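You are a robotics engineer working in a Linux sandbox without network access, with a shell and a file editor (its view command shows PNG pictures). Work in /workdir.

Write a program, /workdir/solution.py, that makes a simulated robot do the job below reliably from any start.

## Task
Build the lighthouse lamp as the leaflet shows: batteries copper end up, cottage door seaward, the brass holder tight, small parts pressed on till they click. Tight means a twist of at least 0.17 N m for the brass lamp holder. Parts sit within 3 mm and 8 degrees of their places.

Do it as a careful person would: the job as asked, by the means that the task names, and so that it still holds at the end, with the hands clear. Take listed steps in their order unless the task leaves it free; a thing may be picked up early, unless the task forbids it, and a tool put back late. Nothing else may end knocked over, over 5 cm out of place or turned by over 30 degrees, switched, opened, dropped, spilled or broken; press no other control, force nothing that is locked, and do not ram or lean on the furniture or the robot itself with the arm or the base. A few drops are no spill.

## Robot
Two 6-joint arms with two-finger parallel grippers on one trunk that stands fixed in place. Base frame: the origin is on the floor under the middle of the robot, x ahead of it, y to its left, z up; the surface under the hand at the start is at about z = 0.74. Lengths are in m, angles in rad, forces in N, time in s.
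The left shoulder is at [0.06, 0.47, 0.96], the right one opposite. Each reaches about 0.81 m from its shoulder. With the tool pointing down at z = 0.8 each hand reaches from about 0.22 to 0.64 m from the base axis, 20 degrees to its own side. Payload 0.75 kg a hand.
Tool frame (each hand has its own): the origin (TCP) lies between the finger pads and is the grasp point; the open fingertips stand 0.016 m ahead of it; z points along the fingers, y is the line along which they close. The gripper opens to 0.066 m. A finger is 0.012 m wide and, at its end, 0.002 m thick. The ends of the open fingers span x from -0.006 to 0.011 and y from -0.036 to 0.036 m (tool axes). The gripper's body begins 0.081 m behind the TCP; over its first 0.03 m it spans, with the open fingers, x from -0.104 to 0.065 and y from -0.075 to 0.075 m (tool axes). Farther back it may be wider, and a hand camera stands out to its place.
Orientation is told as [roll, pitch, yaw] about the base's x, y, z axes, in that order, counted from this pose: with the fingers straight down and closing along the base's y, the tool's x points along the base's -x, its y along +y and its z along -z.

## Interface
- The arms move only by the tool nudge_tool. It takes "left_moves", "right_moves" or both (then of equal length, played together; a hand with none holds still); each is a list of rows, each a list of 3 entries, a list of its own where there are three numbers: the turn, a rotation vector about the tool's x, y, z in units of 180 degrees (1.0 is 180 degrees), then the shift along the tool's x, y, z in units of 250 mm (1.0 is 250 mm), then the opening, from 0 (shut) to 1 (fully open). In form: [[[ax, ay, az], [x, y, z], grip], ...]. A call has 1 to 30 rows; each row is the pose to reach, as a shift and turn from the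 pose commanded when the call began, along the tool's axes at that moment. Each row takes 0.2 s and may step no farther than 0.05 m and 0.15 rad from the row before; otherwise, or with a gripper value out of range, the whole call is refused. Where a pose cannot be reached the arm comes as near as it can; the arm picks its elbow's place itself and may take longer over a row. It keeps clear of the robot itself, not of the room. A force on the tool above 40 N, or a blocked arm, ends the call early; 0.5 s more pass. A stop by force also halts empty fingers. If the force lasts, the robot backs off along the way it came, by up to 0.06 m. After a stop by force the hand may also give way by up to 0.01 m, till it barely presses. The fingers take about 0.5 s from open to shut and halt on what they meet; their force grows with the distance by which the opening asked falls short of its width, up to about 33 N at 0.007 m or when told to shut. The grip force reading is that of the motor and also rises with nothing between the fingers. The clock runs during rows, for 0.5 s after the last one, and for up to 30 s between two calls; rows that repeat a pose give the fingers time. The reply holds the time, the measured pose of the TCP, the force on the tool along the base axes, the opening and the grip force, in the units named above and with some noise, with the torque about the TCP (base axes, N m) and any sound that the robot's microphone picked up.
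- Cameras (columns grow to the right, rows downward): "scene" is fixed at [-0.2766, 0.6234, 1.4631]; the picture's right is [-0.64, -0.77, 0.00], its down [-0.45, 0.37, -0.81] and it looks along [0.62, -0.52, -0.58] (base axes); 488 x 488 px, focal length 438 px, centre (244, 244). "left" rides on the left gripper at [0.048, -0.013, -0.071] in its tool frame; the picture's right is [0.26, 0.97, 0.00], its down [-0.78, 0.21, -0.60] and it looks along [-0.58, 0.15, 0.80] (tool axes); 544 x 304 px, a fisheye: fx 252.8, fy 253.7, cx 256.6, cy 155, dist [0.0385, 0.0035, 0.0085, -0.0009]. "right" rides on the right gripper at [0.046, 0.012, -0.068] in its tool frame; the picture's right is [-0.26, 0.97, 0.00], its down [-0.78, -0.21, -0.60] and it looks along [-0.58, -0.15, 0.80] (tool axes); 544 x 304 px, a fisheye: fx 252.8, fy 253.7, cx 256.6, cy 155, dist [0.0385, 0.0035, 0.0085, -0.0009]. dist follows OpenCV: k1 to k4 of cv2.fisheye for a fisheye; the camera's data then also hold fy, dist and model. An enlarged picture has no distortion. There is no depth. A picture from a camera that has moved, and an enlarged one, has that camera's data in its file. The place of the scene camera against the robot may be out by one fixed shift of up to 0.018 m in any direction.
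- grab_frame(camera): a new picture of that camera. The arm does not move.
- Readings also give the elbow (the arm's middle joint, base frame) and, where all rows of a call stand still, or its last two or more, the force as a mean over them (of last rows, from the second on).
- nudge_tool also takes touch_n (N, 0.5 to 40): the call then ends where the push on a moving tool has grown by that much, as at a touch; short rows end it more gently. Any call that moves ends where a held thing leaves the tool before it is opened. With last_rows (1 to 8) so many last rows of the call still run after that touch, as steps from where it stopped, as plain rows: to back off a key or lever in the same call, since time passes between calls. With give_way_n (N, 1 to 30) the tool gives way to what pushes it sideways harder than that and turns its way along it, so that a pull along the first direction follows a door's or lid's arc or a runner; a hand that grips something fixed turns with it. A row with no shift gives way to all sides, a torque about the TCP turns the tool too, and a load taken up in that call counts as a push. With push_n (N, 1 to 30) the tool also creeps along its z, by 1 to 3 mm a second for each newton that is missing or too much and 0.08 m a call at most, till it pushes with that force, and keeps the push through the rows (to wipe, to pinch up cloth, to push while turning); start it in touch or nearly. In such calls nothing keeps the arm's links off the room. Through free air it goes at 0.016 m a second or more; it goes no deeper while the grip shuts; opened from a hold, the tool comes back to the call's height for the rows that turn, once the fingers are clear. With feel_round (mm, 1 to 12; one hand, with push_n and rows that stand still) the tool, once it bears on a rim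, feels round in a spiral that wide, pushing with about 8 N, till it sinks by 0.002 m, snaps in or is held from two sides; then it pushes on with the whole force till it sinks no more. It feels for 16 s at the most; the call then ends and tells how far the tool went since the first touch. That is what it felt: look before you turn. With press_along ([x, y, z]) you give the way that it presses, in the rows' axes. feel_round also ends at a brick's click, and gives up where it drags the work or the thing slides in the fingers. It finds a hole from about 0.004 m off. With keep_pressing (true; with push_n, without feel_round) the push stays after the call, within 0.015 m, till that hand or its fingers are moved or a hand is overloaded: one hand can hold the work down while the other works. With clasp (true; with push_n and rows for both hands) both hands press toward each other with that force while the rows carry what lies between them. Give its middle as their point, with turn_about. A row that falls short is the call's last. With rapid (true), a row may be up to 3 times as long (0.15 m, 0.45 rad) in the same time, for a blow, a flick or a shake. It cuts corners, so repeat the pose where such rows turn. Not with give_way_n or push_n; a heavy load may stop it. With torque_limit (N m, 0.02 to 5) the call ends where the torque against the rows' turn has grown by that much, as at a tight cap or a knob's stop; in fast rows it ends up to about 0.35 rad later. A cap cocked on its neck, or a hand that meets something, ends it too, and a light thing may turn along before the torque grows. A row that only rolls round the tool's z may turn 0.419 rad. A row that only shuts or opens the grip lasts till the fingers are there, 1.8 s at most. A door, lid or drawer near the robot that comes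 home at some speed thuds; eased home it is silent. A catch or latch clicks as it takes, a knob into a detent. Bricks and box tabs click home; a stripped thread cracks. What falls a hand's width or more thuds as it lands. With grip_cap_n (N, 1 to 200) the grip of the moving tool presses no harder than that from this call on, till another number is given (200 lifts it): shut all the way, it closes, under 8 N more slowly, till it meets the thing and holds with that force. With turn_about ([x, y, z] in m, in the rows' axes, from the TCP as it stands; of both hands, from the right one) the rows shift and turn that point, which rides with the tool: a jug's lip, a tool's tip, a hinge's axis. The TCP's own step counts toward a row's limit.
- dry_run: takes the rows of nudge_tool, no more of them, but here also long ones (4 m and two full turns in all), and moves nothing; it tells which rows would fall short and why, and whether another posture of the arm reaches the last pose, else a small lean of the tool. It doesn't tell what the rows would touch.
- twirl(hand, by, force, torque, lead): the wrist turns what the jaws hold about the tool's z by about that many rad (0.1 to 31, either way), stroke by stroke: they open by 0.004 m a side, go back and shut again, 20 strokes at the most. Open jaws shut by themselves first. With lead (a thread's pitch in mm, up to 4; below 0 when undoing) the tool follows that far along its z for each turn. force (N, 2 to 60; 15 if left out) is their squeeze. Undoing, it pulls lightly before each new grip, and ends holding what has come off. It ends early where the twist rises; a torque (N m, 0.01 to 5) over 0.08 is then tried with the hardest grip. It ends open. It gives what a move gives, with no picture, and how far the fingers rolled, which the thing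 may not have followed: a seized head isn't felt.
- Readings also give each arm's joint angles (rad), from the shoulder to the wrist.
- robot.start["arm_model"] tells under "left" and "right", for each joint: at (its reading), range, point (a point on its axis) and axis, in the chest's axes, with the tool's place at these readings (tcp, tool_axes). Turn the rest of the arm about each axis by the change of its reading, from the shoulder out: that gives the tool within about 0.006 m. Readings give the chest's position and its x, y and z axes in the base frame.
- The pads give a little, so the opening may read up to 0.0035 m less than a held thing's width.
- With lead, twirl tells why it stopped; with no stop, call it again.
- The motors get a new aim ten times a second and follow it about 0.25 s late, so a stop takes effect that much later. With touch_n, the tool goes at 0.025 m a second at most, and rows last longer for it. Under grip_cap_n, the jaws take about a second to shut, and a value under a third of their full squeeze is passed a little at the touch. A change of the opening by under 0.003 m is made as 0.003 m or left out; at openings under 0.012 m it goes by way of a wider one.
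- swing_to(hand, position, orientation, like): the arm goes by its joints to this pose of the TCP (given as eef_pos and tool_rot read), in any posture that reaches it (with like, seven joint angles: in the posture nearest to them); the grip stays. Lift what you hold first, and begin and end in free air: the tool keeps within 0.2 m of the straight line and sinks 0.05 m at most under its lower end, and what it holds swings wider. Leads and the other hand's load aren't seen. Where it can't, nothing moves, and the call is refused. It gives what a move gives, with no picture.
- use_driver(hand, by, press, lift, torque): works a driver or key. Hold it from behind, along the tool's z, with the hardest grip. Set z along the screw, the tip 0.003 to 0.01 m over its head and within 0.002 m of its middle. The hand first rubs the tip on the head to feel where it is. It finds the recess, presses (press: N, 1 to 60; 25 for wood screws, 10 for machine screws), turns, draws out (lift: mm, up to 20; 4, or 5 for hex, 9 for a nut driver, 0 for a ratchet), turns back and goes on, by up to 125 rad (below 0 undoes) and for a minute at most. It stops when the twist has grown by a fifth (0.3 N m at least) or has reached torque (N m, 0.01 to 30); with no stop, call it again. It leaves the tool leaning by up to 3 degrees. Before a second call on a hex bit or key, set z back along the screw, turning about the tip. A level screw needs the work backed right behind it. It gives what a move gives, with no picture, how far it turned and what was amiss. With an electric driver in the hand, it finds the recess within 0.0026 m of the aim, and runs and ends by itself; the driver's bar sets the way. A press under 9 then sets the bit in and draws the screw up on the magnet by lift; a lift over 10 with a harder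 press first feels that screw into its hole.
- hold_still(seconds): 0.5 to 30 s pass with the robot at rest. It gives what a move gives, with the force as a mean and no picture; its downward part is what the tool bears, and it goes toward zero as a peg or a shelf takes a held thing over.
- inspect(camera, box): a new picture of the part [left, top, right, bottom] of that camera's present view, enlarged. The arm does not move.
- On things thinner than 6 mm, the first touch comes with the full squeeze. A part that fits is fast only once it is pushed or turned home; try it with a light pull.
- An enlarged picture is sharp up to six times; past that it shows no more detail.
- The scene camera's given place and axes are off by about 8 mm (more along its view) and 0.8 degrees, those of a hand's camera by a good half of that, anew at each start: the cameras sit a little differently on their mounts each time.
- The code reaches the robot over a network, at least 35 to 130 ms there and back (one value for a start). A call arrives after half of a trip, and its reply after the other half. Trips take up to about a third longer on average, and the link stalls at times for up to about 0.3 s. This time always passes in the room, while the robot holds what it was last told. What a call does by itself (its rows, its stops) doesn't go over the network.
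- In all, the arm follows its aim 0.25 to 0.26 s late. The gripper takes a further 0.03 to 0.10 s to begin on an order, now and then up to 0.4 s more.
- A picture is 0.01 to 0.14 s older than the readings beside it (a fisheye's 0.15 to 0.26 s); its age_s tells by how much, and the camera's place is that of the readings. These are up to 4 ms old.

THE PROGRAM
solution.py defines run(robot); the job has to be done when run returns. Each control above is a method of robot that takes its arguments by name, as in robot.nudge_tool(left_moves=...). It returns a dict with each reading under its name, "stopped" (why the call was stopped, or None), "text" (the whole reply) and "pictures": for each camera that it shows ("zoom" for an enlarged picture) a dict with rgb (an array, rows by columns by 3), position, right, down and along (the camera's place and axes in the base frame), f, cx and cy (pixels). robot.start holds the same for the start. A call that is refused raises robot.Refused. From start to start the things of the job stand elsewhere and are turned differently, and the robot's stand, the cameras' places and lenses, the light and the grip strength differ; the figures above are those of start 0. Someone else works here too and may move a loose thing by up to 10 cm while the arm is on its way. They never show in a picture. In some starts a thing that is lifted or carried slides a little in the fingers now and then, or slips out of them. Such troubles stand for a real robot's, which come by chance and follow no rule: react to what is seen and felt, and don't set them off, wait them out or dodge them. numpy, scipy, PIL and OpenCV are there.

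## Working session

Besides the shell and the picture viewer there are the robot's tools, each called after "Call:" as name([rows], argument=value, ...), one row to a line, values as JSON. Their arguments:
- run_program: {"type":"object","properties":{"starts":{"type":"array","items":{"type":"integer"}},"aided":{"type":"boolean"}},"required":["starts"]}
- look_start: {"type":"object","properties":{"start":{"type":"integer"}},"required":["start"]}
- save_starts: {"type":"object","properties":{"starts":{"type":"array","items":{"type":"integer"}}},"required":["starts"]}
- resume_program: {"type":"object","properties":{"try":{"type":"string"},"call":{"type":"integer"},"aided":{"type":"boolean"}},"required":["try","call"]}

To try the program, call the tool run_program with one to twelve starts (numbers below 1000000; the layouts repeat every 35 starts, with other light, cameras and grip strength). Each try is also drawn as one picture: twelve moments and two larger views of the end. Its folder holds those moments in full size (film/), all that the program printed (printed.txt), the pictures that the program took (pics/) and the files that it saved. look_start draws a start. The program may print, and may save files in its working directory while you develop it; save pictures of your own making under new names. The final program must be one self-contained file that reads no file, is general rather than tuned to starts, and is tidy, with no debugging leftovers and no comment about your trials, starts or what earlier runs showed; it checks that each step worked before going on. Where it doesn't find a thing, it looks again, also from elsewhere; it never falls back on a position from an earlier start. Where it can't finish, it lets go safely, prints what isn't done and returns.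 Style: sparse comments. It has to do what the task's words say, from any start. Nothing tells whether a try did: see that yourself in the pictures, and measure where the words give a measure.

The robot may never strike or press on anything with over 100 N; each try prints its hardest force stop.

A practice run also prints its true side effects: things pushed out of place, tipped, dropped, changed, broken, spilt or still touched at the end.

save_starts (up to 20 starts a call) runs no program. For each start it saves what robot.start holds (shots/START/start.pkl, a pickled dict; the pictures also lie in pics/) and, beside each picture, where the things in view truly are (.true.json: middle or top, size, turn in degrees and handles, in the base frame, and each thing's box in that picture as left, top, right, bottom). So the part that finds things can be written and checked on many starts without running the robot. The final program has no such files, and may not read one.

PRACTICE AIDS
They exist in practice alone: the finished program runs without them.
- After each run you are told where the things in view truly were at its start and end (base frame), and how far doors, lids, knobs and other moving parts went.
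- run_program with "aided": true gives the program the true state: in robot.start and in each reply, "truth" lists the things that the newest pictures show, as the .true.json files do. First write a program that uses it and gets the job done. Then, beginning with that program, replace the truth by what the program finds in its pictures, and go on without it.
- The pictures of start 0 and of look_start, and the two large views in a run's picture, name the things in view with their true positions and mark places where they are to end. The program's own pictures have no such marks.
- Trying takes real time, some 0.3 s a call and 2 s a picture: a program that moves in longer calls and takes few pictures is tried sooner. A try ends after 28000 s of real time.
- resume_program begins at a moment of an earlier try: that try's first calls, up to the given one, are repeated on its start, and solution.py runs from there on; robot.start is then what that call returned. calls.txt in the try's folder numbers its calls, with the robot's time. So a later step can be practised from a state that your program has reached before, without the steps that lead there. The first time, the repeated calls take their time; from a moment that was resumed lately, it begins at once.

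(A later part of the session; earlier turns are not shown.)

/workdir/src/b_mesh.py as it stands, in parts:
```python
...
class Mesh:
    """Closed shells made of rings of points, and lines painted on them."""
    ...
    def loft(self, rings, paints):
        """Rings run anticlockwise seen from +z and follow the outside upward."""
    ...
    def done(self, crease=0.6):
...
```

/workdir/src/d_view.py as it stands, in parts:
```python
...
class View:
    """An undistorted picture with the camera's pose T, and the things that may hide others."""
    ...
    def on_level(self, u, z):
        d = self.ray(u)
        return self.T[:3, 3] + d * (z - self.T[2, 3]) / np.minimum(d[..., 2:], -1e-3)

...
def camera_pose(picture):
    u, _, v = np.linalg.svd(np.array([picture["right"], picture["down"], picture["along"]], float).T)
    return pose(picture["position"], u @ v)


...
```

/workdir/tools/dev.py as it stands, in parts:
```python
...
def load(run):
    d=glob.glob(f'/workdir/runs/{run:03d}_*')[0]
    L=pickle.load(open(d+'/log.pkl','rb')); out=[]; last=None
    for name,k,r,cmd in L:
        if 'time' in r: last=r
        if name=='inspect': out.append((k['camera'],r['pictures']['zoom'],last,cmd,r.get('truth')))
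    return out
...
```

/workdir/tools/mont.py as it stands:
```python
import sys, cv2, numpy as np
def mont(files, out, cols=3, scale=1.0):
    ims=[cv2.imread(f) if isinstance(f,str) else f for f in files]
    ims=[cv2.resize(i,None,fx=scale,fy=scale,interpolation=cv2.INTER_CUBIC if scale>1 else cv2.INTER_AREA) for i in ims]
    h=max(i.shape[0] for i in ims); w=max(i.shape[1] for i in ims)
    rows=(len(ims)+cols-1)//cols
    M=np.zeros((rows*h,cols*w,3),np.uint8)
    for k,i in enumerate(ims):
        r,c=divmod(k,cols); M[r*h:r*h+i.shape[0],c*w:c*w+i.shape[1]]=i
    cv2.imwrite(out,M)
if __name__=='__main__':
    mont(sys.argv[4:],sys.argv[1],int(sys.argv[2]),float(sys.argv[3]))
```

View /workdir/v/g.png

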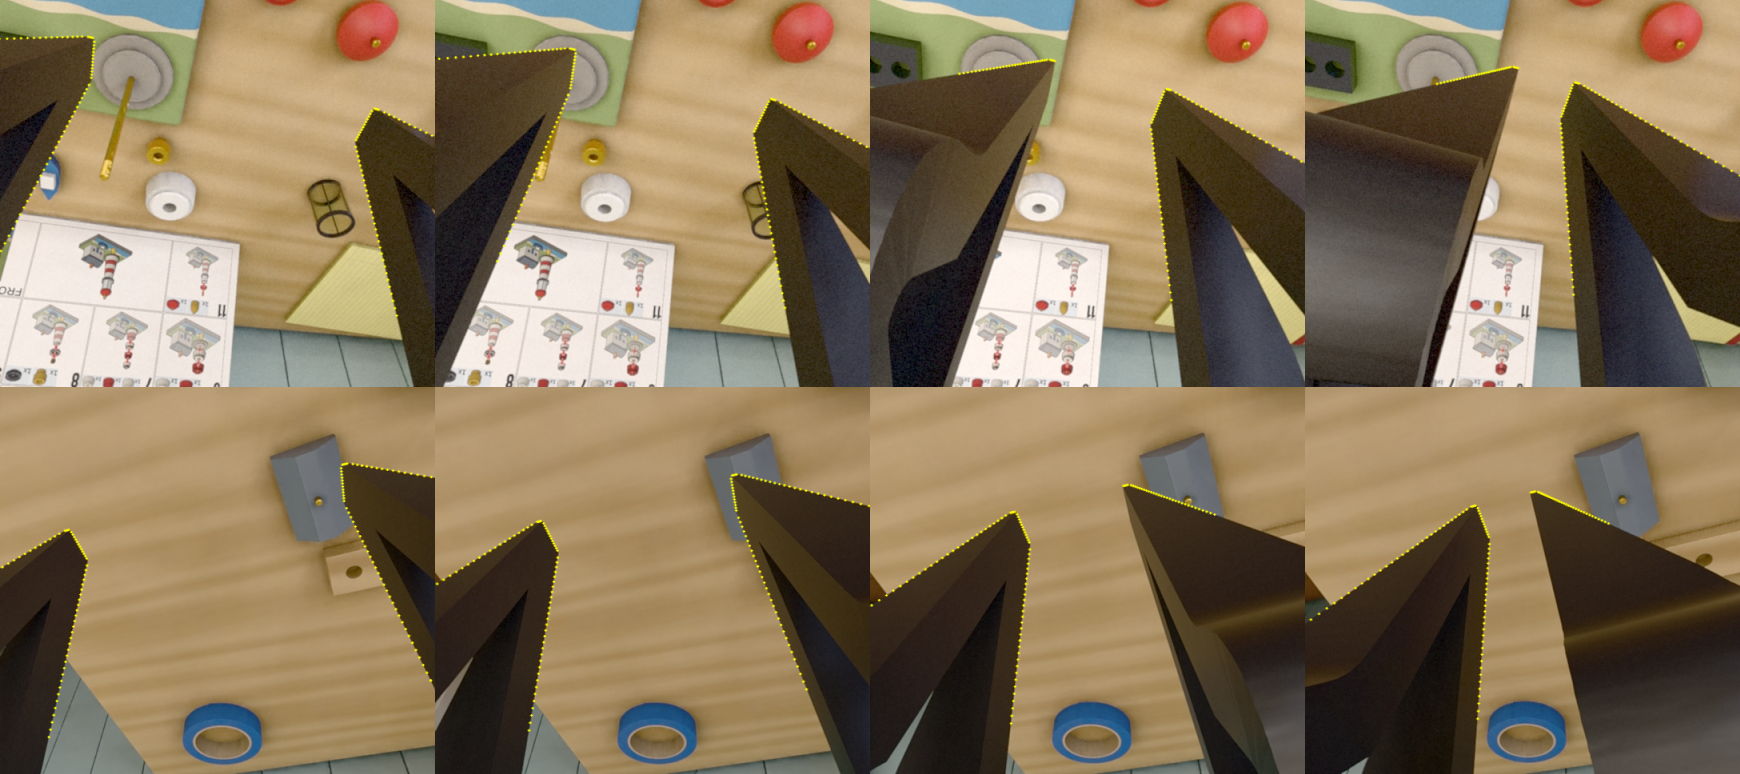

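```bash
cd /workdir; cat exp/base2.py | head -30; python3 - <<'E'
import pickle; p,_=pickle.load(open('/workdir/exp/base3.pkl','rb')); print({k:round(float(v),2) for k,v in p.items()})
E
cat > src/a_geo.py <<'E'
"""Builds the lighthouse lamp of the leaflet with two soft arms, guided by their hand cameras."""
import itertools
import math

import cv2
import numpy as np
from scipy.optimize import least_squares
from scipy.spatial.transform import Rotation

TABLE = 0.74
UP = np.array([0.0, 0.0, 1.0])
DOWN_TOOL = np.diag([-1.0, 1.0, -1.0])
MM = 0.001


class Trouble(Exception):
    """A step that did not work out and may be tried again."""


# ---------------------------------------------------------------- geometry

def norm(v):
    return float(np.linalg.norm(v))


def unit(v):
    return np.asarray(v, float) / max(norm(v), 1e-12)


def wrap(a):
    return (a + math.pi) % (2 * math.pi) - math.pi


def rot(v):
    return cv2.Rodrigues(np.asarray(v, float))[0]


def rotvec(R):
    return Rotation.from_matrix(R).as_rotvec()


def rot_about(axis, a):
    R, i, j = np.zeros(np.shape(a) + (3, 3)), (axis + 1) % 3, (axis + 2) % 3
    R[..., axis, axis] = 1
    R[..., i, i] = R[..., j, j] = np.cos(a)
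    R[..., j, i], R[..., i, j] = np.sin(a), -np.sin(a)
    return R


def rot_y(a):
    return rot_about(1, a)


def rot_z(a):
    return rot_about(2, a)


def angle(a, b):
    return math.acos(np.clip(unit(a) @ unit(b), -1, 1))


def turn_onto(a, b):
    """The shortest turn that takes direction a to direction b."""
    return rot(unit(np.cross(a, b)) * angle(a, b))


def pose(p=(0, 0, 0), R=np.eye(3)):
    T = np.zeros(np.broadcast_shapes(np.shape(p)[:-1], np.shape(R)[:-2]) + (4, 4))
    T[..., :3, 3], T[..., :3, :3], T[..., 3, 3] = p, R, 1
    return T


def spin(a):
    return pose(R=rot_z(a))


def inv(T):
    R = np.swapaxes(T[..., :3, :3], -1, -2)
    return pose(-(R @ T[..., :3, 3:])[..., 0], R)


def apply(T, P):
    return np.asarray(P, float) @ T[:3, :3].T + T[:3, 3]


def shifted(T, d):
    return pose(T[..., :3, 3] + d, T[..., :3, :3])


def moved(T, step):
    """T shifted by step[:3] and turned about its own origin by step[3:]."""
    return pose(T[:3, 3] + step[:3], rot(step[3:]) @ T[:3, :3])


def gap(A, B):
    """The step that takes pose B to pose A."""
    return np.concatenate([A[:3, 3] - B[:3, 3], rotvec(A[:3, :3] @ B[:3, :3].T)])


def between(A, B, count):
    return np.array([moved(A, gap(B, A) * k / count) for k in range(1, count + 1)])


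def yaw_of(T):
    return math.atan2(T[1, 0], T[0, 0])


E
cat > src/e_arm.py <<'E'
# ---------------------------------------------------------------- arms

OPEN = 0.066
LOW = np.array([-2.4, -1.72, 0.42, -2.1, 0.2, -2.9])
HIGH = np.array([2.4, 1.15, 2.95, 2.1, 2.1, 2.9])
SAG = np.array([0, 2.75, 2.35, 5, 5, 0]) * 1e-3
PLAY = np.array([2.2, 3.6, 2.9, 2.2, 2.8, 2.5]) * 1e-3
STIFFNESS = np.array([43.0, 265, 227, 10, 37, 10])


def read_pose(reply, hand):
    return pose(reply[hand + "_eef_pos"], Rotation.from_euler("xyz", reply[hand + "_tool_rot"]).as_matrix() @ DOWN_TOOL)


class Arm:
    """One arm. Poses are true ones: the motors' readings with the joints' offsets put right."""

    def __init__(self, robot, hand):
        self.robot, self.hand, self.side = robot, hand, 1 if hand == "left" else -1
        self.shoulder = np.array([0.06, 0.47 * self.side, 0.96])
        self.offsets, self.bias, self.way = np.zeros(6), np.zeros(6), np.zeros(6)
        self.reply, self.opening, self.sounds = robot.start, OPEN, []
        self.command, self.synced = read_pose(robot.start, hand), False
        self.told_mount = inv(self.command) @ camera_pose(robot.start["pictures"][hand])
        self.lens, self.mount = robot.start["pictures"][hand], self.told_mount

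    def links(self, q):
        upper = rot_z(q[..., 0]) @ rot_y(q[..., 1])
        fore = upper @ rot_y(q[..., 2])
        R = fore @ rot_z(q[..., 3]) @ rot_y(q[..., 4]) @ rot_z(q[..., 5])
        elbow = self.shoulder + upper @ (0.06, 0, 0.3)
        wrist = elbow + 0.3 * fore[..., 2]
        return elbow, wrist, pose(wrist + 0.1997 * R[..., 2], R)

    def forward(self, q):
        return self.links(q)[2]

    def inverse(self, T):
        """Joint angles for tool poses; a pose out of reach gives a stretched elbow."""
        w = T[..., :3, 3] - 0.1997 * T[..., :3, 2] - self.shoulder
        a, b, kink = math.hypot(0.06, 0.3), 0.3, math.atan2(0.06, 0.3)
        d = np.linalg.norm(w, axis=-1)
        q0 = np.arctan2(w[..., 1], w[..., 0])
        q1 = np.arccos(w[..., 2] / d) - np.arccos(np.clip((a * a + d * d - b * b) / (2 * a * d), -1, 1)) - kink
        q2 = math.pi - np.arccos(np.clip((a * a + b * b - d * d) / (2 * a * b), -1, 1)) + kink
        M = rot_y(-q1 - q2) @ rot_z(-q0) @ T[..., :3, :3]
        return np.stack([q0, q1, q2, np.arctan2(M[..., 1, 2], M[..., 0, 2]), np.arccos(np.clip(M[..., 2, 2], -1, 1)),
                         np.arctan2(M[..., 2, 1], -M[..., 2, 0])], -1)

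    def room(self, q):
        """How far the joints are from their nearest limit."""
        return np.minimum(q - self.offsets - LOW, HIGH - q + self.offsets).min(-1)

    def jacobian(self, q):
        return np.array([gap(self.forward(q + 1e-5 * e), self.forward(q)) for e in np.eye(6)]).T / 1e-5

    @property
    def joints(self):
        return self.inverse(read_pose(self.reply, self.hand)) + self.offsets

    @property
    def tool(self):
        return self.forward(self.joints)

    @property
    def width(self):
        return self.reply[self.hand + "_gripper_width"]

    @property
    def force(self):
        return np.array(self.reply.get(self.hand + "_mean force", self.reply[self.hand + "_force"]))

    def lead(self, q, way):
        """How far the command has to be ahead of joints that move this way, for weight and friction."""
        elbow, wrist, T = self.links(q)
        forearm = unit(wrist - elbow)
        across = np.array([-math.sin(q[0]), math.cos(q[0]), 0])
        hand = np.cross(0.71 * T[:3, 2], -UP)
        lower = hand + np.cross(12.4 * (wrist - elbow), -UP)
        whole = lower + np.cross(21.2 * (elbow - self.shoulder), -UP)
        weight = np.array([0, whole @ across, lower @ across, hand @ forearm, hand @ unit(np.cross(forearm, T[:3, 2])), 0])
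        return way * (PLAY + 0.48 * SAG * np.abs(weight)) - SAG * weight

    def call(self, name, **options):
        self.reply = getattr(self.robot, name)(**options)
        self.sounds += [word for word in ("click", "thud", "crack") if word in self.reply["text"]]
        return self.reply

    def send(self, commands, **options):
        """Plays commanded poses, with rows put in where they are too far apart."""
        rows = []
        for A, B in zip([self.command, *commands], commands):
            step = gap(B, A)
            rows += list(between(A, B, max(1, math.ceil(norm(step[:3]) / 0.048), math.ceil(norm(step[3:]) / 0.145))))
        for k in range(0, len(rows), 30):
            steps = [inv(self.command) @ T for T in rows[k:k + 30]]
            moves = [[(rotvec(T[:3, :3]) / math.pi).tolist(), (T[:3, 3] / 0.25).tolist(), self.opening / OPEN] for T in steps]
            self.call("nudge_tool", **{self.hand + "_moves": moves}, **options)
            self.command = self.command @ steps[-1]
            if self.reply["stopped"]:
                self.lose_command()
                return False
        return True

    def lose_command(self):
        self.synced = False
        self.command = self.forward(self.joints - self.offsets + self.lead(self.joints, 0))

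    def sync(self):
        """Makes the commanded pose known again; for free air only."""
        if not self.synced:
            self.command = self.forward(self.joints - self.offsets + self.lead(self.joints, 0))
            turn = Rotation.from_matrix(self.command[:3, :3] @ DOWN_TOOL).as_euler("xyz")
            self.call("swing_to", hand=self.hand, position=self.command[:3, 3].tolist(), orientation=turn.tolist(),
                      like=list(self.reply[self.hand + "_joint angles"]))
            self.synced, self.bias = not self.reply["stopped"], np.zeros(6)

    def follow(self, path, learn=True):
        """Runs through joint angles, one row each, with the command leading by what the joints will trail."""
        start = last = self.joints
        commands, far = [], np.abs(path[-1] - start).max() > 0.3
        for q in path:
            self.way = np.where(np.abs(q - last) > 4e-4, np.sign(q - last), self.way)
            commands.append(self.forward(q - self.offsets + self.lead(q, self.way) + self.bias * (not far)))
            last = q
        if not self.send(commands):
            raise Trouble(f"the {self.hand} arm was stopped: {self.reply['stopped']}")
        if learn:
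            self.bias = self.bias * (not far) + 0.6 * np.clip(last - self.joints, -0.012, 0.012) * (self.way != 0)

    def line(self, T, step=0.02, learn=True):
        """Moves straight to T, by so much a row."""
        change = gap(T, self.tool)
        count = max(1, math.ceil(norm(change[:3]) / step), math.ceil(norm(change[3:]) / 0.13))
        path = self.inverse(between(self.tool, T, count))
        if self.room(path).min() < -0.14 or np.abs(np.diff(path, axis=0, prepend=[self.joints])).max() > 0.7:
            raise Trouble(f"the {self.hand} arm cannot reach")
        self.follow(path, learn)

    def settle(self, T, within=0.0006, tries=4):
        for _ in range(tries):
            if norm(self.tool[:3, 3] - T[:3, 3]) < within:
                break
            self.line(T)

    def swing(self, goal):
        """The joint angles on the way to the goal's, about a row apart."""
        ends = self.forward(np.linspace(self.joints, goal, 9))
        steps = np.array([gap(B, A) for A, B in zip(ends, ends[1:])])
        count = 8 * max(np.linalg.norm(steps[:, :3], axis=1).max() / 0.042, np.linalg.norm(steps[:, 3:], axis=1).max() / 0.13)
        return np.linspace(self.joints, goal, math.ceil(count) + 1)[1:]

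    def fingers(self, opening, **options):
        self.opening = min(max(opening, 0.0), OPEN)
        self.send([self.command] * 2, **options)

    def look(self, target=None, radius=1.0):
        """An enlarged picture round a point, or a wide one, with the camera's true pose."""
        centre, half = np.array([256.0, 140.0]), 140.0
        if target is not None:
            v = apply(inv(self.tool @ self.mount), target)
            off = angle(v, UP)
            centre = np.array([self.lens["cx"], self.lens["cy"]]) + self.lens["f"] * off * (1 + 0.04 * off * off) * unit(v[:2])
            half = np.clip(self.lens["f"] * radius / norm(v), 42, 140)
        centre = np.clip(centre, 10, (534, 294))
        box = np.clip([*(centre - half), *(centre + half)], 0, (544, 304, 544, 304))
        picture = self.robot.inspect(camera=self.hand, box=box.tolist())["pictures"]["zoom"]
        view = View(picture)
        view.arm, view.width, view.read = self, self.width, self.inverse(view.T @ inv(self.told_mount))
        return self.aim(view)

    def aim(self, view):
        view.tool = self.forward(view.read + self.offsets)
        view.T, view.blockers = view.tool @ self.mount, [(finger_mesh(view.width), view.tool)]
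        return view


E
cat > src/c_parts.py <<'E'
# ---------------------------------------------------------------- the kit

def finger_mesh(width):
    mesh = Mesh()
    for side in (1, -1):
        rings = []
        for x0, x1, y0, y1, z in ((-24, 25, 6, 29, -47), (-15.8, 16.8, 4, 20.35, -25), (-1.05, 8.9, -0.07, 1.58, 16.1)):
            a, b = sorted(side * (width / MM / 2 + y) for y in (y0, y1))
            rings.append(np.array([[x1, a, z], [x1, b, z], [x0, b, z], [x0, a, z]]) * MM)
        mesh.loft([np.tile(rings[0].mean(0), (4, 1)), *rings, np.tile(rings[-1].mean(0), (4, 1))], "black")
    return mesh.done()


E
```

```text
import sys; sys.path.insert(0,'/workdir/tools')
from dev import *
P0=dict(a=67.5,b=105,h=15,hs=13,hb=2,rx=20,ry=60,r1=35.5,h1=19,r2=25,h2=24,rr=3,rh=160,bx=25,by=-45,ba=20.5,bb=35,bh=33,pitch=22,hr=7.5,p1x=-46,p1y=15.5,p2x=-42.5,p2y=-50,pr=2.5,ph=22,z0=0)
def base(p):
    g=type('g',(),p)
    m=Mesh().block([0,0,g.z0, g.a-2,g.b-2,g.z0,g.a,g.b,g.z0+2, g.a,g.b,g.hs-.5, g.a-.1,g.b-.1,g.hs, g.a-.9,g.b-.9,g.h-.9, g.a-3,g.b-3,g.h, 0,0,g.h],['s','s','s','s','g','g','g'])
    m.lathe([0,g.h-.1,g.r1,g.h-.1,g.r1,g.h1,g.r2,g.h1,g.r2,g.h2,0,g.h2],'p',(g.rx,g.ry))
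    m.lathe([0,g.h2-.1,g.rr,g.h2-.1,g.rr,g.rh-1,g.rr-1,g.rh,0,g.rh],'b',(g.rx,g.ry),16)
    m.block([0,0,g.h-.1,g.ba,g.bb,g.h-.1,g.ba,g.bb,g.bh,0,0,g.bh],'k',(g.bx,g.by))
    t=np.linspace(0,2*np.pi,25)
    for k in (-1,0,1): m.line(np.c_[g.bx+g.hr*np.cos(t),g.by+k*g.pitch+g.hr*np.sin(t),t*0+g.bh])
    for at in ((g.p1x,g.p1y),(g.p2x,g.p2y)): m.lathe([0,g.h-.1,g.pr,g.h-.1,g.pr,g.ph,0,g.ph],'b',at,12)
    m.crease=.9
    return m
if __name__=='__main__':
    D=load(7); Ts=pickle.load(open('/workdir/exp/base1.pkl','rb')); V=[View(d[1]) for d in D]
    free=[k for k in P0 if k not in ('b','h')]
    p,Ts=shape_fit(base,P0,free,V,Ts,reaches=(10,6,4,3,3))
    p,Ts=shape_fit(base,p,free,V,Ts,reaches=(3,3))
    pickle.dump((p,Ts),open('/workdir/exp/base2.pkl','wb'))
    R=np.stack([rect(v,T,-.075,.075,-.11,.11,.015,.0002) for v,T in zip(V[:45:2],Ts[::2])])
    im=np.sort(R,0)[13]; cv2.imwrite('/workdir/v/basetex.png',im[...,::-1])
    m=base(p).done(.9)
    mont([im[...,::-1],draw(V[33],[(m,Ts[33])],1.5)],'/workdir/v/a.png',2)
{'a': 67.37, 'b': 104.45, 'h': 18.0, 'hs': 15.46, 'hb': 2.0, 'rx': 17.93, 'ry': 56.0, 'r1': 34.63, 'h1': 22.97, 'r2': 24.08, 'h2': 27.82, 'rr': 2.8, 'rh': 156.41, 'bx': 24.17, 'by': -45.96, 'ba': 20.44, 'bb': 34.4, 'bh': 34.06, 'pitch': 22.01, 'hr': 7.57, 'p1x': -45.91, 'p1y': 12.09, 'p2x': -42.94, 'p2y': -50.0, 'pr': 2.63, 'ph': 24.8, 'z0': -1.33, 'c1': -21.51, 's1': -2.05, 'k1': 0.01, 'c2': -28.53, 's2': -0.52, 'k2': -1.56}
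```

```bash
cd /workdir; df -h /workdir | tail -1; ls runs/008_start1/pics | head -4; cat > tools/live.py <<'E'
"""sources as one namespace + call log, for experiments"""
import glob, pickle, sys, time
for _f in sorted(glob.glob('/workdir/src/*.py')): exec(compile(open(_f).read(),_f,'exec'))
np.set_printoptions(suppress=True,precision=4,linewidth=160)
class Rec:
    """passes calls on and keeps the replies without pixels"""
    def __init__(s,robot): s.r=robot; s.start=robot.start; s.Refused=robot.Refused; s.log=[]
    def __getattr__(s,n):
        def f(**k):
            r=getattr(s.r,n)(**k); s.log.append((n,k,{a:b for a,b in r.items() if a!='pictures'})); return r
        return f
def pack(v,**k):
    return dict(png=cv2.imencode('.png',v.rgb)[1],f=v.f,c=v.c,hand=v.arm.hand,width=v.width,read=v.read,T=v.T,**k)
E
cat > solution.py <<'E'
import sys; sys.path.insert(0,'/workdir/tools')
from live import *
def run(robot):
    rb=Rec(robot); arms=[Arm(rb,h) for h in ('left','right')]; V=[]; E=[]
    def go(a,T):
        q=a.inverse(T); a.follow(a.swing(q)); E.append((a.hand,q,a.joints,a.way.copy()))
    def park(a): go(a,pose([.25,.6*a.side,1.05],DOWN_TOOL))
    for a in arms: a.sync(); park(a)
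    for a in arms:
        s=a.side
        for x,y,lean in ((.27,.52,-.05),(.46,.55,.1),(.46,.32,.1),(.27,.3,-.05),(.27,.08,-.05),(.44,.1,.2)):
            go(a,pose([x,y*s+.03,1.0],rot_z(.26*s)@rot_y(-lean)@DOWN_TOOL)); v=a.look(); V.append((v,'survey'))
        a.fingers(.04); V.append((a.look(apply(a.tool,[0,0,0]),.05),'finger')); a.fingers(OPEN); V.append((a.look(apply(a.tool,[0,0,0]),.06),'finger'))
        park(a)
    best=(0,None)
    for v,_ in V:
        r,g,b=cv2.GaussianBlur(v.rgb,(0,0),1.5).astype(float).transpose(2,0,1)
        n,lab,st,c=cv2.connectedComponentsWithStats(((g>r*1.08)&(g>b*1.25)&(g>50)).astype(np.uint8))
        for k in range(1,n):
            P=v.on_level(c[k],.76); area=st[k,4]*(norm(P-v.T[:3,3])/v.f)**2
            if P[0]<.65 and area>best[0]: best=(area,P)
    B=best[1]-[.02,0,0]; print('base',B,best[0])
    for a in arms:
        s=a.side
        for yaw,lean,d in ((.26,.1,.3),(-.9,.0,.28),(-1.9,.1,.3),(1.2,.2,.3)):
            for extra in (0,.1,.2,.3,.4):
                out=unit((B-a.shoulder)*[1,1,0]); R=rot(np.cross(out,UP)*(lean+extra))@rot_z(yaw*s)@DOWN_TOOL
                sight=R@unit([-.3,.08*s,.95]); T=pose(B-sight*(d+.03)-R@a.mount[:3,3],R)
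                if a.room(a.inverse(T))>0: break
            else: continue
            go(a,T); V.append((a.look(B,.15),'base'))
        park(a)
    pickle.dump(dict(views=[pack(v,tag=t) for v,t in V],start={k:v for k,v in robot.start.items() if k!='pictures'},mount={a.hand:a.told_mount for a in arms},moves=E),open('survey.pkl','wb'))
E
```

```text
/dev/vda        252G  1.8G   80G   3% /
000_left.json
000_left.png
000_right.json
000_right.png
```

Call:
run_program(starts=[0], aided=true)

```text
start 0: the program ran to its end; ended at 86 s after 56 calls; force stops 0; side effects: none; picture: runs/010_start0/film.png
truly, at the start (base frame, m): tower ring middle [0.523, 0.375, 0.754], turned -83.0 degrees; tower ring middle [0.283, 0.185, 0.754], turned 31.0 degrees; tower ring middle [0.354, 0.348, 0.754], turned 92.0 degrees; tower ring middle [0.501, 0.158, 0.754], turned -146.0 degrees; tower ring middle [0.236, 0.086, 0.754], turned -160.0 degrees; night light battery middle [0.607, -0.371, 0.765], turned 108.0 degrees; night light battery middle [0.328, -0.273, 0.765], turned -161.0 degrees; night light battery middle [0.52, 0.044, 0.765], turned -2.0 degrees; lighthouse gallery middle [0.493, 0.46, 0.749], turned 179.0 degrees; lantern glass middle [0.328, 0.485, 0.767], turned 140.0 degrees; lantern dome middle [0.408, 0.157, 0.759], turned -170.0 degrees; toy cottage middle [0.259, -0.026, 0.769], turned 169.0 degrees; cottage roof middle [0.299, -0.183, 0.758], turned -147.0 degrees; brass lamp holder middle [0.397, 0.224, 0.751], turned 55.0 degrees; night light bulb middle [0.307, 0.042, 0.748], turned -53.0 degrees; brass finial middle [0.214, -0.184, 0.747], turned -176.0 degrees
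truly, at the end (base frame, m): tower ring middle [0.523, 0.375, 0.754], turned -83.0 degrees; tower ring middle [0.283, 0.185, 0.754], turned 31.0 degrees; tower ring middle [0.354, 0.348, 0.754], turned 92.0 degrees; tower ring middle [0.501, 0.158, 0.754], turned -146.0 degrees; tower ring middle [0.236, 0.086, 0.754], turned -160.0 degrees; night light battery middle [0.607, -0.371, 0.765], turned 108.0 degrees; night light battery middle [0.328, -0.273, 0.765], turned -161.0 degrees; night light battery middle [0.52, 0.044, 0.765], turned -2.0 degrees; lighthouse gallery middle [0.493, 0.46, 0.749], turned 179.0 degrees; lantern glass middle [0.328, 0.485, 0.767], turned 140.0 degrees; lantern dome middle [0.408, 0.157, 0.759], turned -170.0 degrees; toy cottage middle [0.259, -0.026, 0.769], turned 169.0 degrees; cottage roof middle [0.299, -0.183, 0.758], turned -147.0 degrees; brass lamp holder middle [0.397, 0.224, 0.751], turned 55.0 degrees; night light bulb middle [0.307, 0.042, 0.748], turned -53.0 degrees; brass finial middle [0.214, -0.184, 0.747], turned -176.0 degrees
base [ 0.439  -0.0583  0.76  ] 0.003196342085252789
```

```bash
cd /workdir; python3 - <<'E'
import sys; sys.path.insert(0,'tools')
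from dev import *
S=pickle.load(open('runs/010_start0/survey.pkl','rb'))
mont([cv2.imdecode(v['png'],1)[...,::-1] for v in S['views']],'v/g.png',6,.55)
print([round(v['f']) for v in S['views']])
E=np.array([(q-j)*1e3 for h,q,j,w in S['moves']]); print(E.mean(0),E.std(0))
E
```

```text
[392, 392, 392, 392, 392, 392, 396, 396, 392, 392, 392, 392, 392, 392, 396, 396, 498, 461, 497, 496, 498, 459, 495, 497]
[ 0.2816 -0.216   1.0465 -0.9528 -0.7528  1.653 ] [3.9962 2.8336 4.2758 2.5949 2.8846 4.1994]
```

View /workdir/v/g.png

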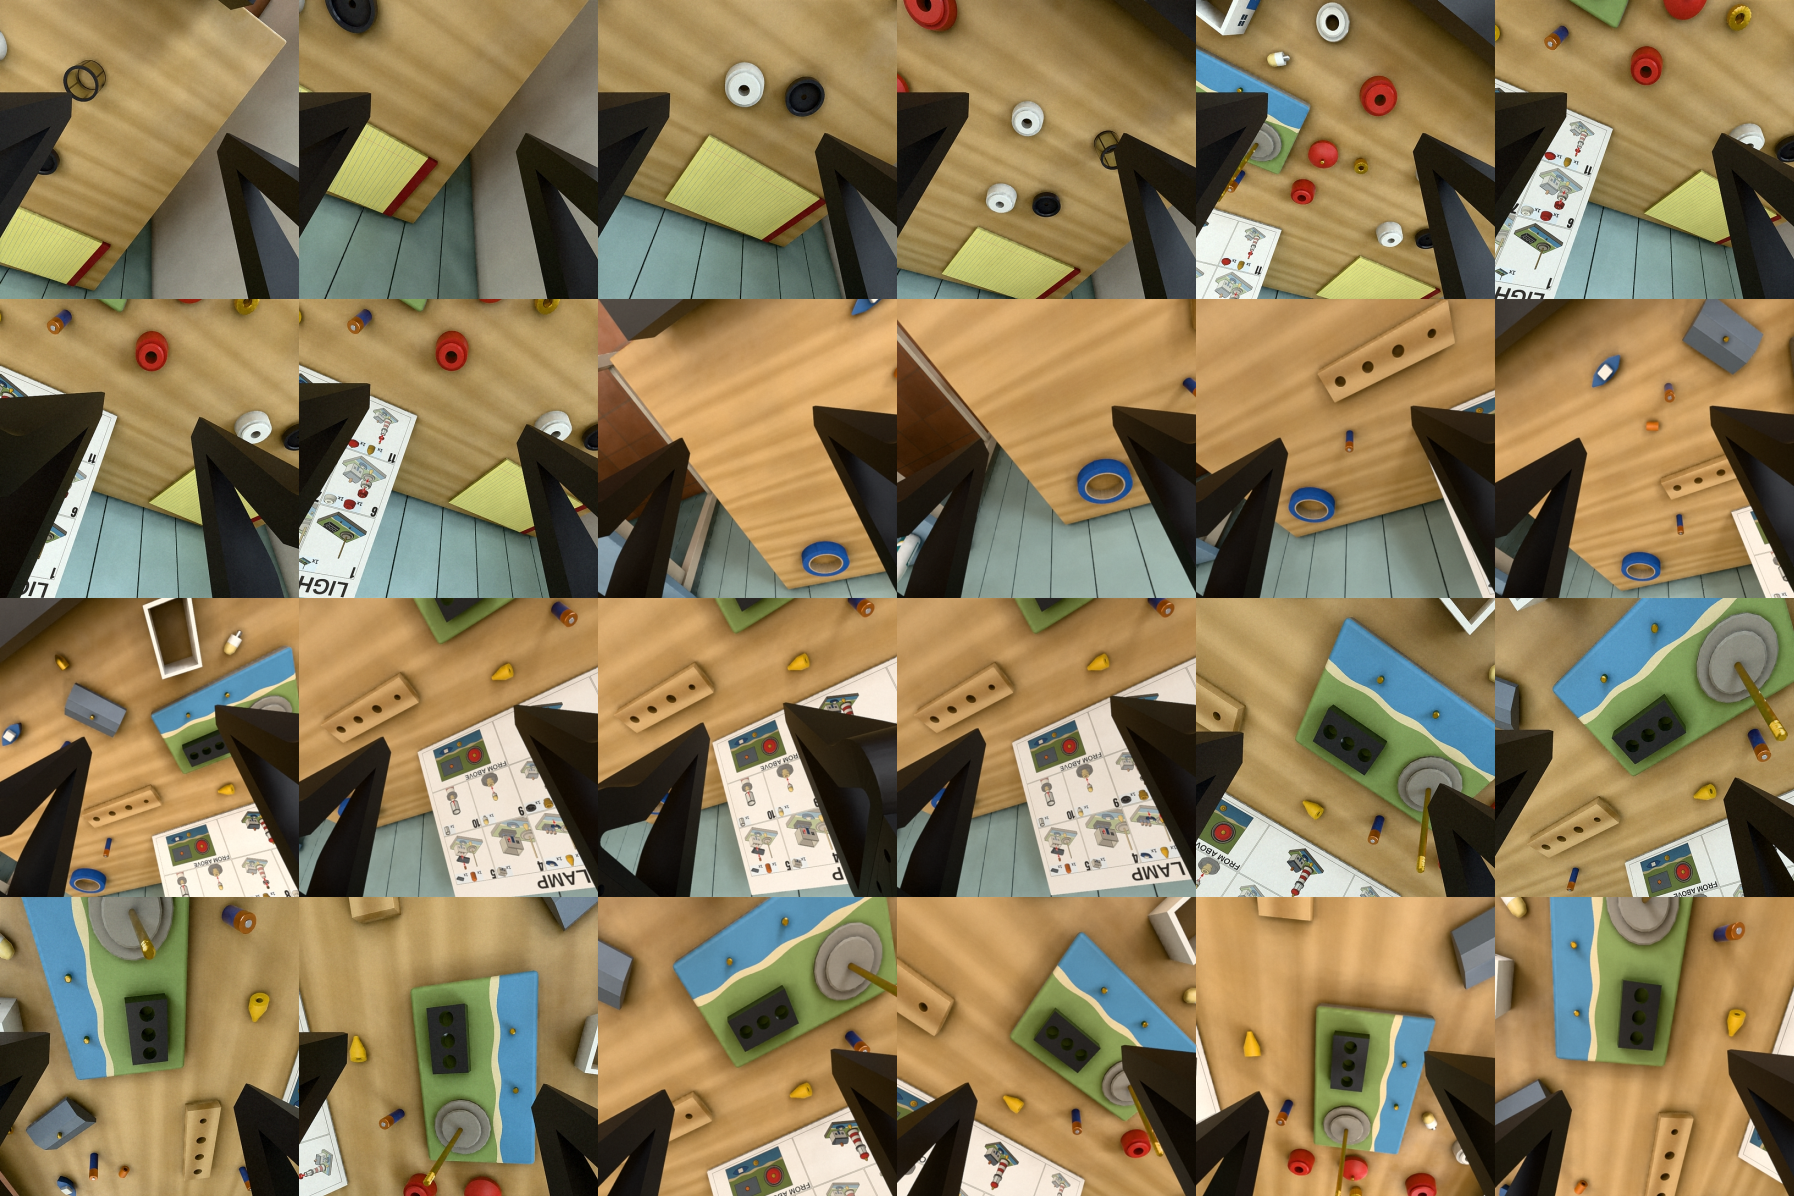

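```bash
cd /workdir; python3 - <<'E'
s=open('solution.py').read()
s=s.replace("((.27,.52,-.05),(.46,.55,.1),(.46,.32,.1),(.27,.3,-.05),(.27,.08,-.05),(.44,.1,.2))","((.25,.46,-.05),(.36,.46,0),(.47,.46,.22),(.47,.25,.22),(.36,.25,0),(.25,.25,-.05),(.25,.04,-.05),(.36,.04,.05),(.45,.05,.3))")
s=s.replace("rot_z(.26*s)@rot_y(-lean)","rot_y(-lean)@rot_z(-.26*s)").replace("y*s+.03","y*s+.02")
s=s.replace("        a.fingers(.04); V.append((a.look(apply(a.tool,[0,0,0]),.05),'finger')); a.fingers(OPEN); V.append((a.look(apply(a.tool,[0,0,0]),.06),'finger'))\n","            if (x,y)==(.25,.25): a.fingers(.04); V.append((a.look(apply(a.tool,[0,0,0]),.05),'finger')); a.fingers(OPEN)\n")
s=s.replace("[-.3,.08*s,.95]","[-.42,.11*s,.9]").replace("a.look(B,.15)","a.look(B,.17)").replace("print('base',B,best[0])","pass")
open('solution.py','w').write(s)
E
grep -n "lean" solution.py | head
```

```text
11:        for x,y,lean in ((.25,.46,-.05),(.36,.46,0),(.47,.46,.22),(.47,.25,.22),(.36,.25,0),(.25,.25,-.05),(.25,.04,-.05),(.36,.04,.05),(.45,.05,.3)):
12:            go(a,pose([x,y*s+.02,1.0],rot_y(-lean)@rot_z(-.26*s)@DOWN_TOOL)); v=a.look(); V.append((v,'survey'))
25:        for yaw,lean,d in ((.26,.1,.3),(-.9,.0,.28),(-1.9,.1,.3),(1.2,.2,.3)):
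27:                out=unit((B-a.shoulder)*[1,1,0]); R=rot(np.cross(out,UP)*(lean+extra))@rot_z(yaw*s)@DOWN_TOOL
```

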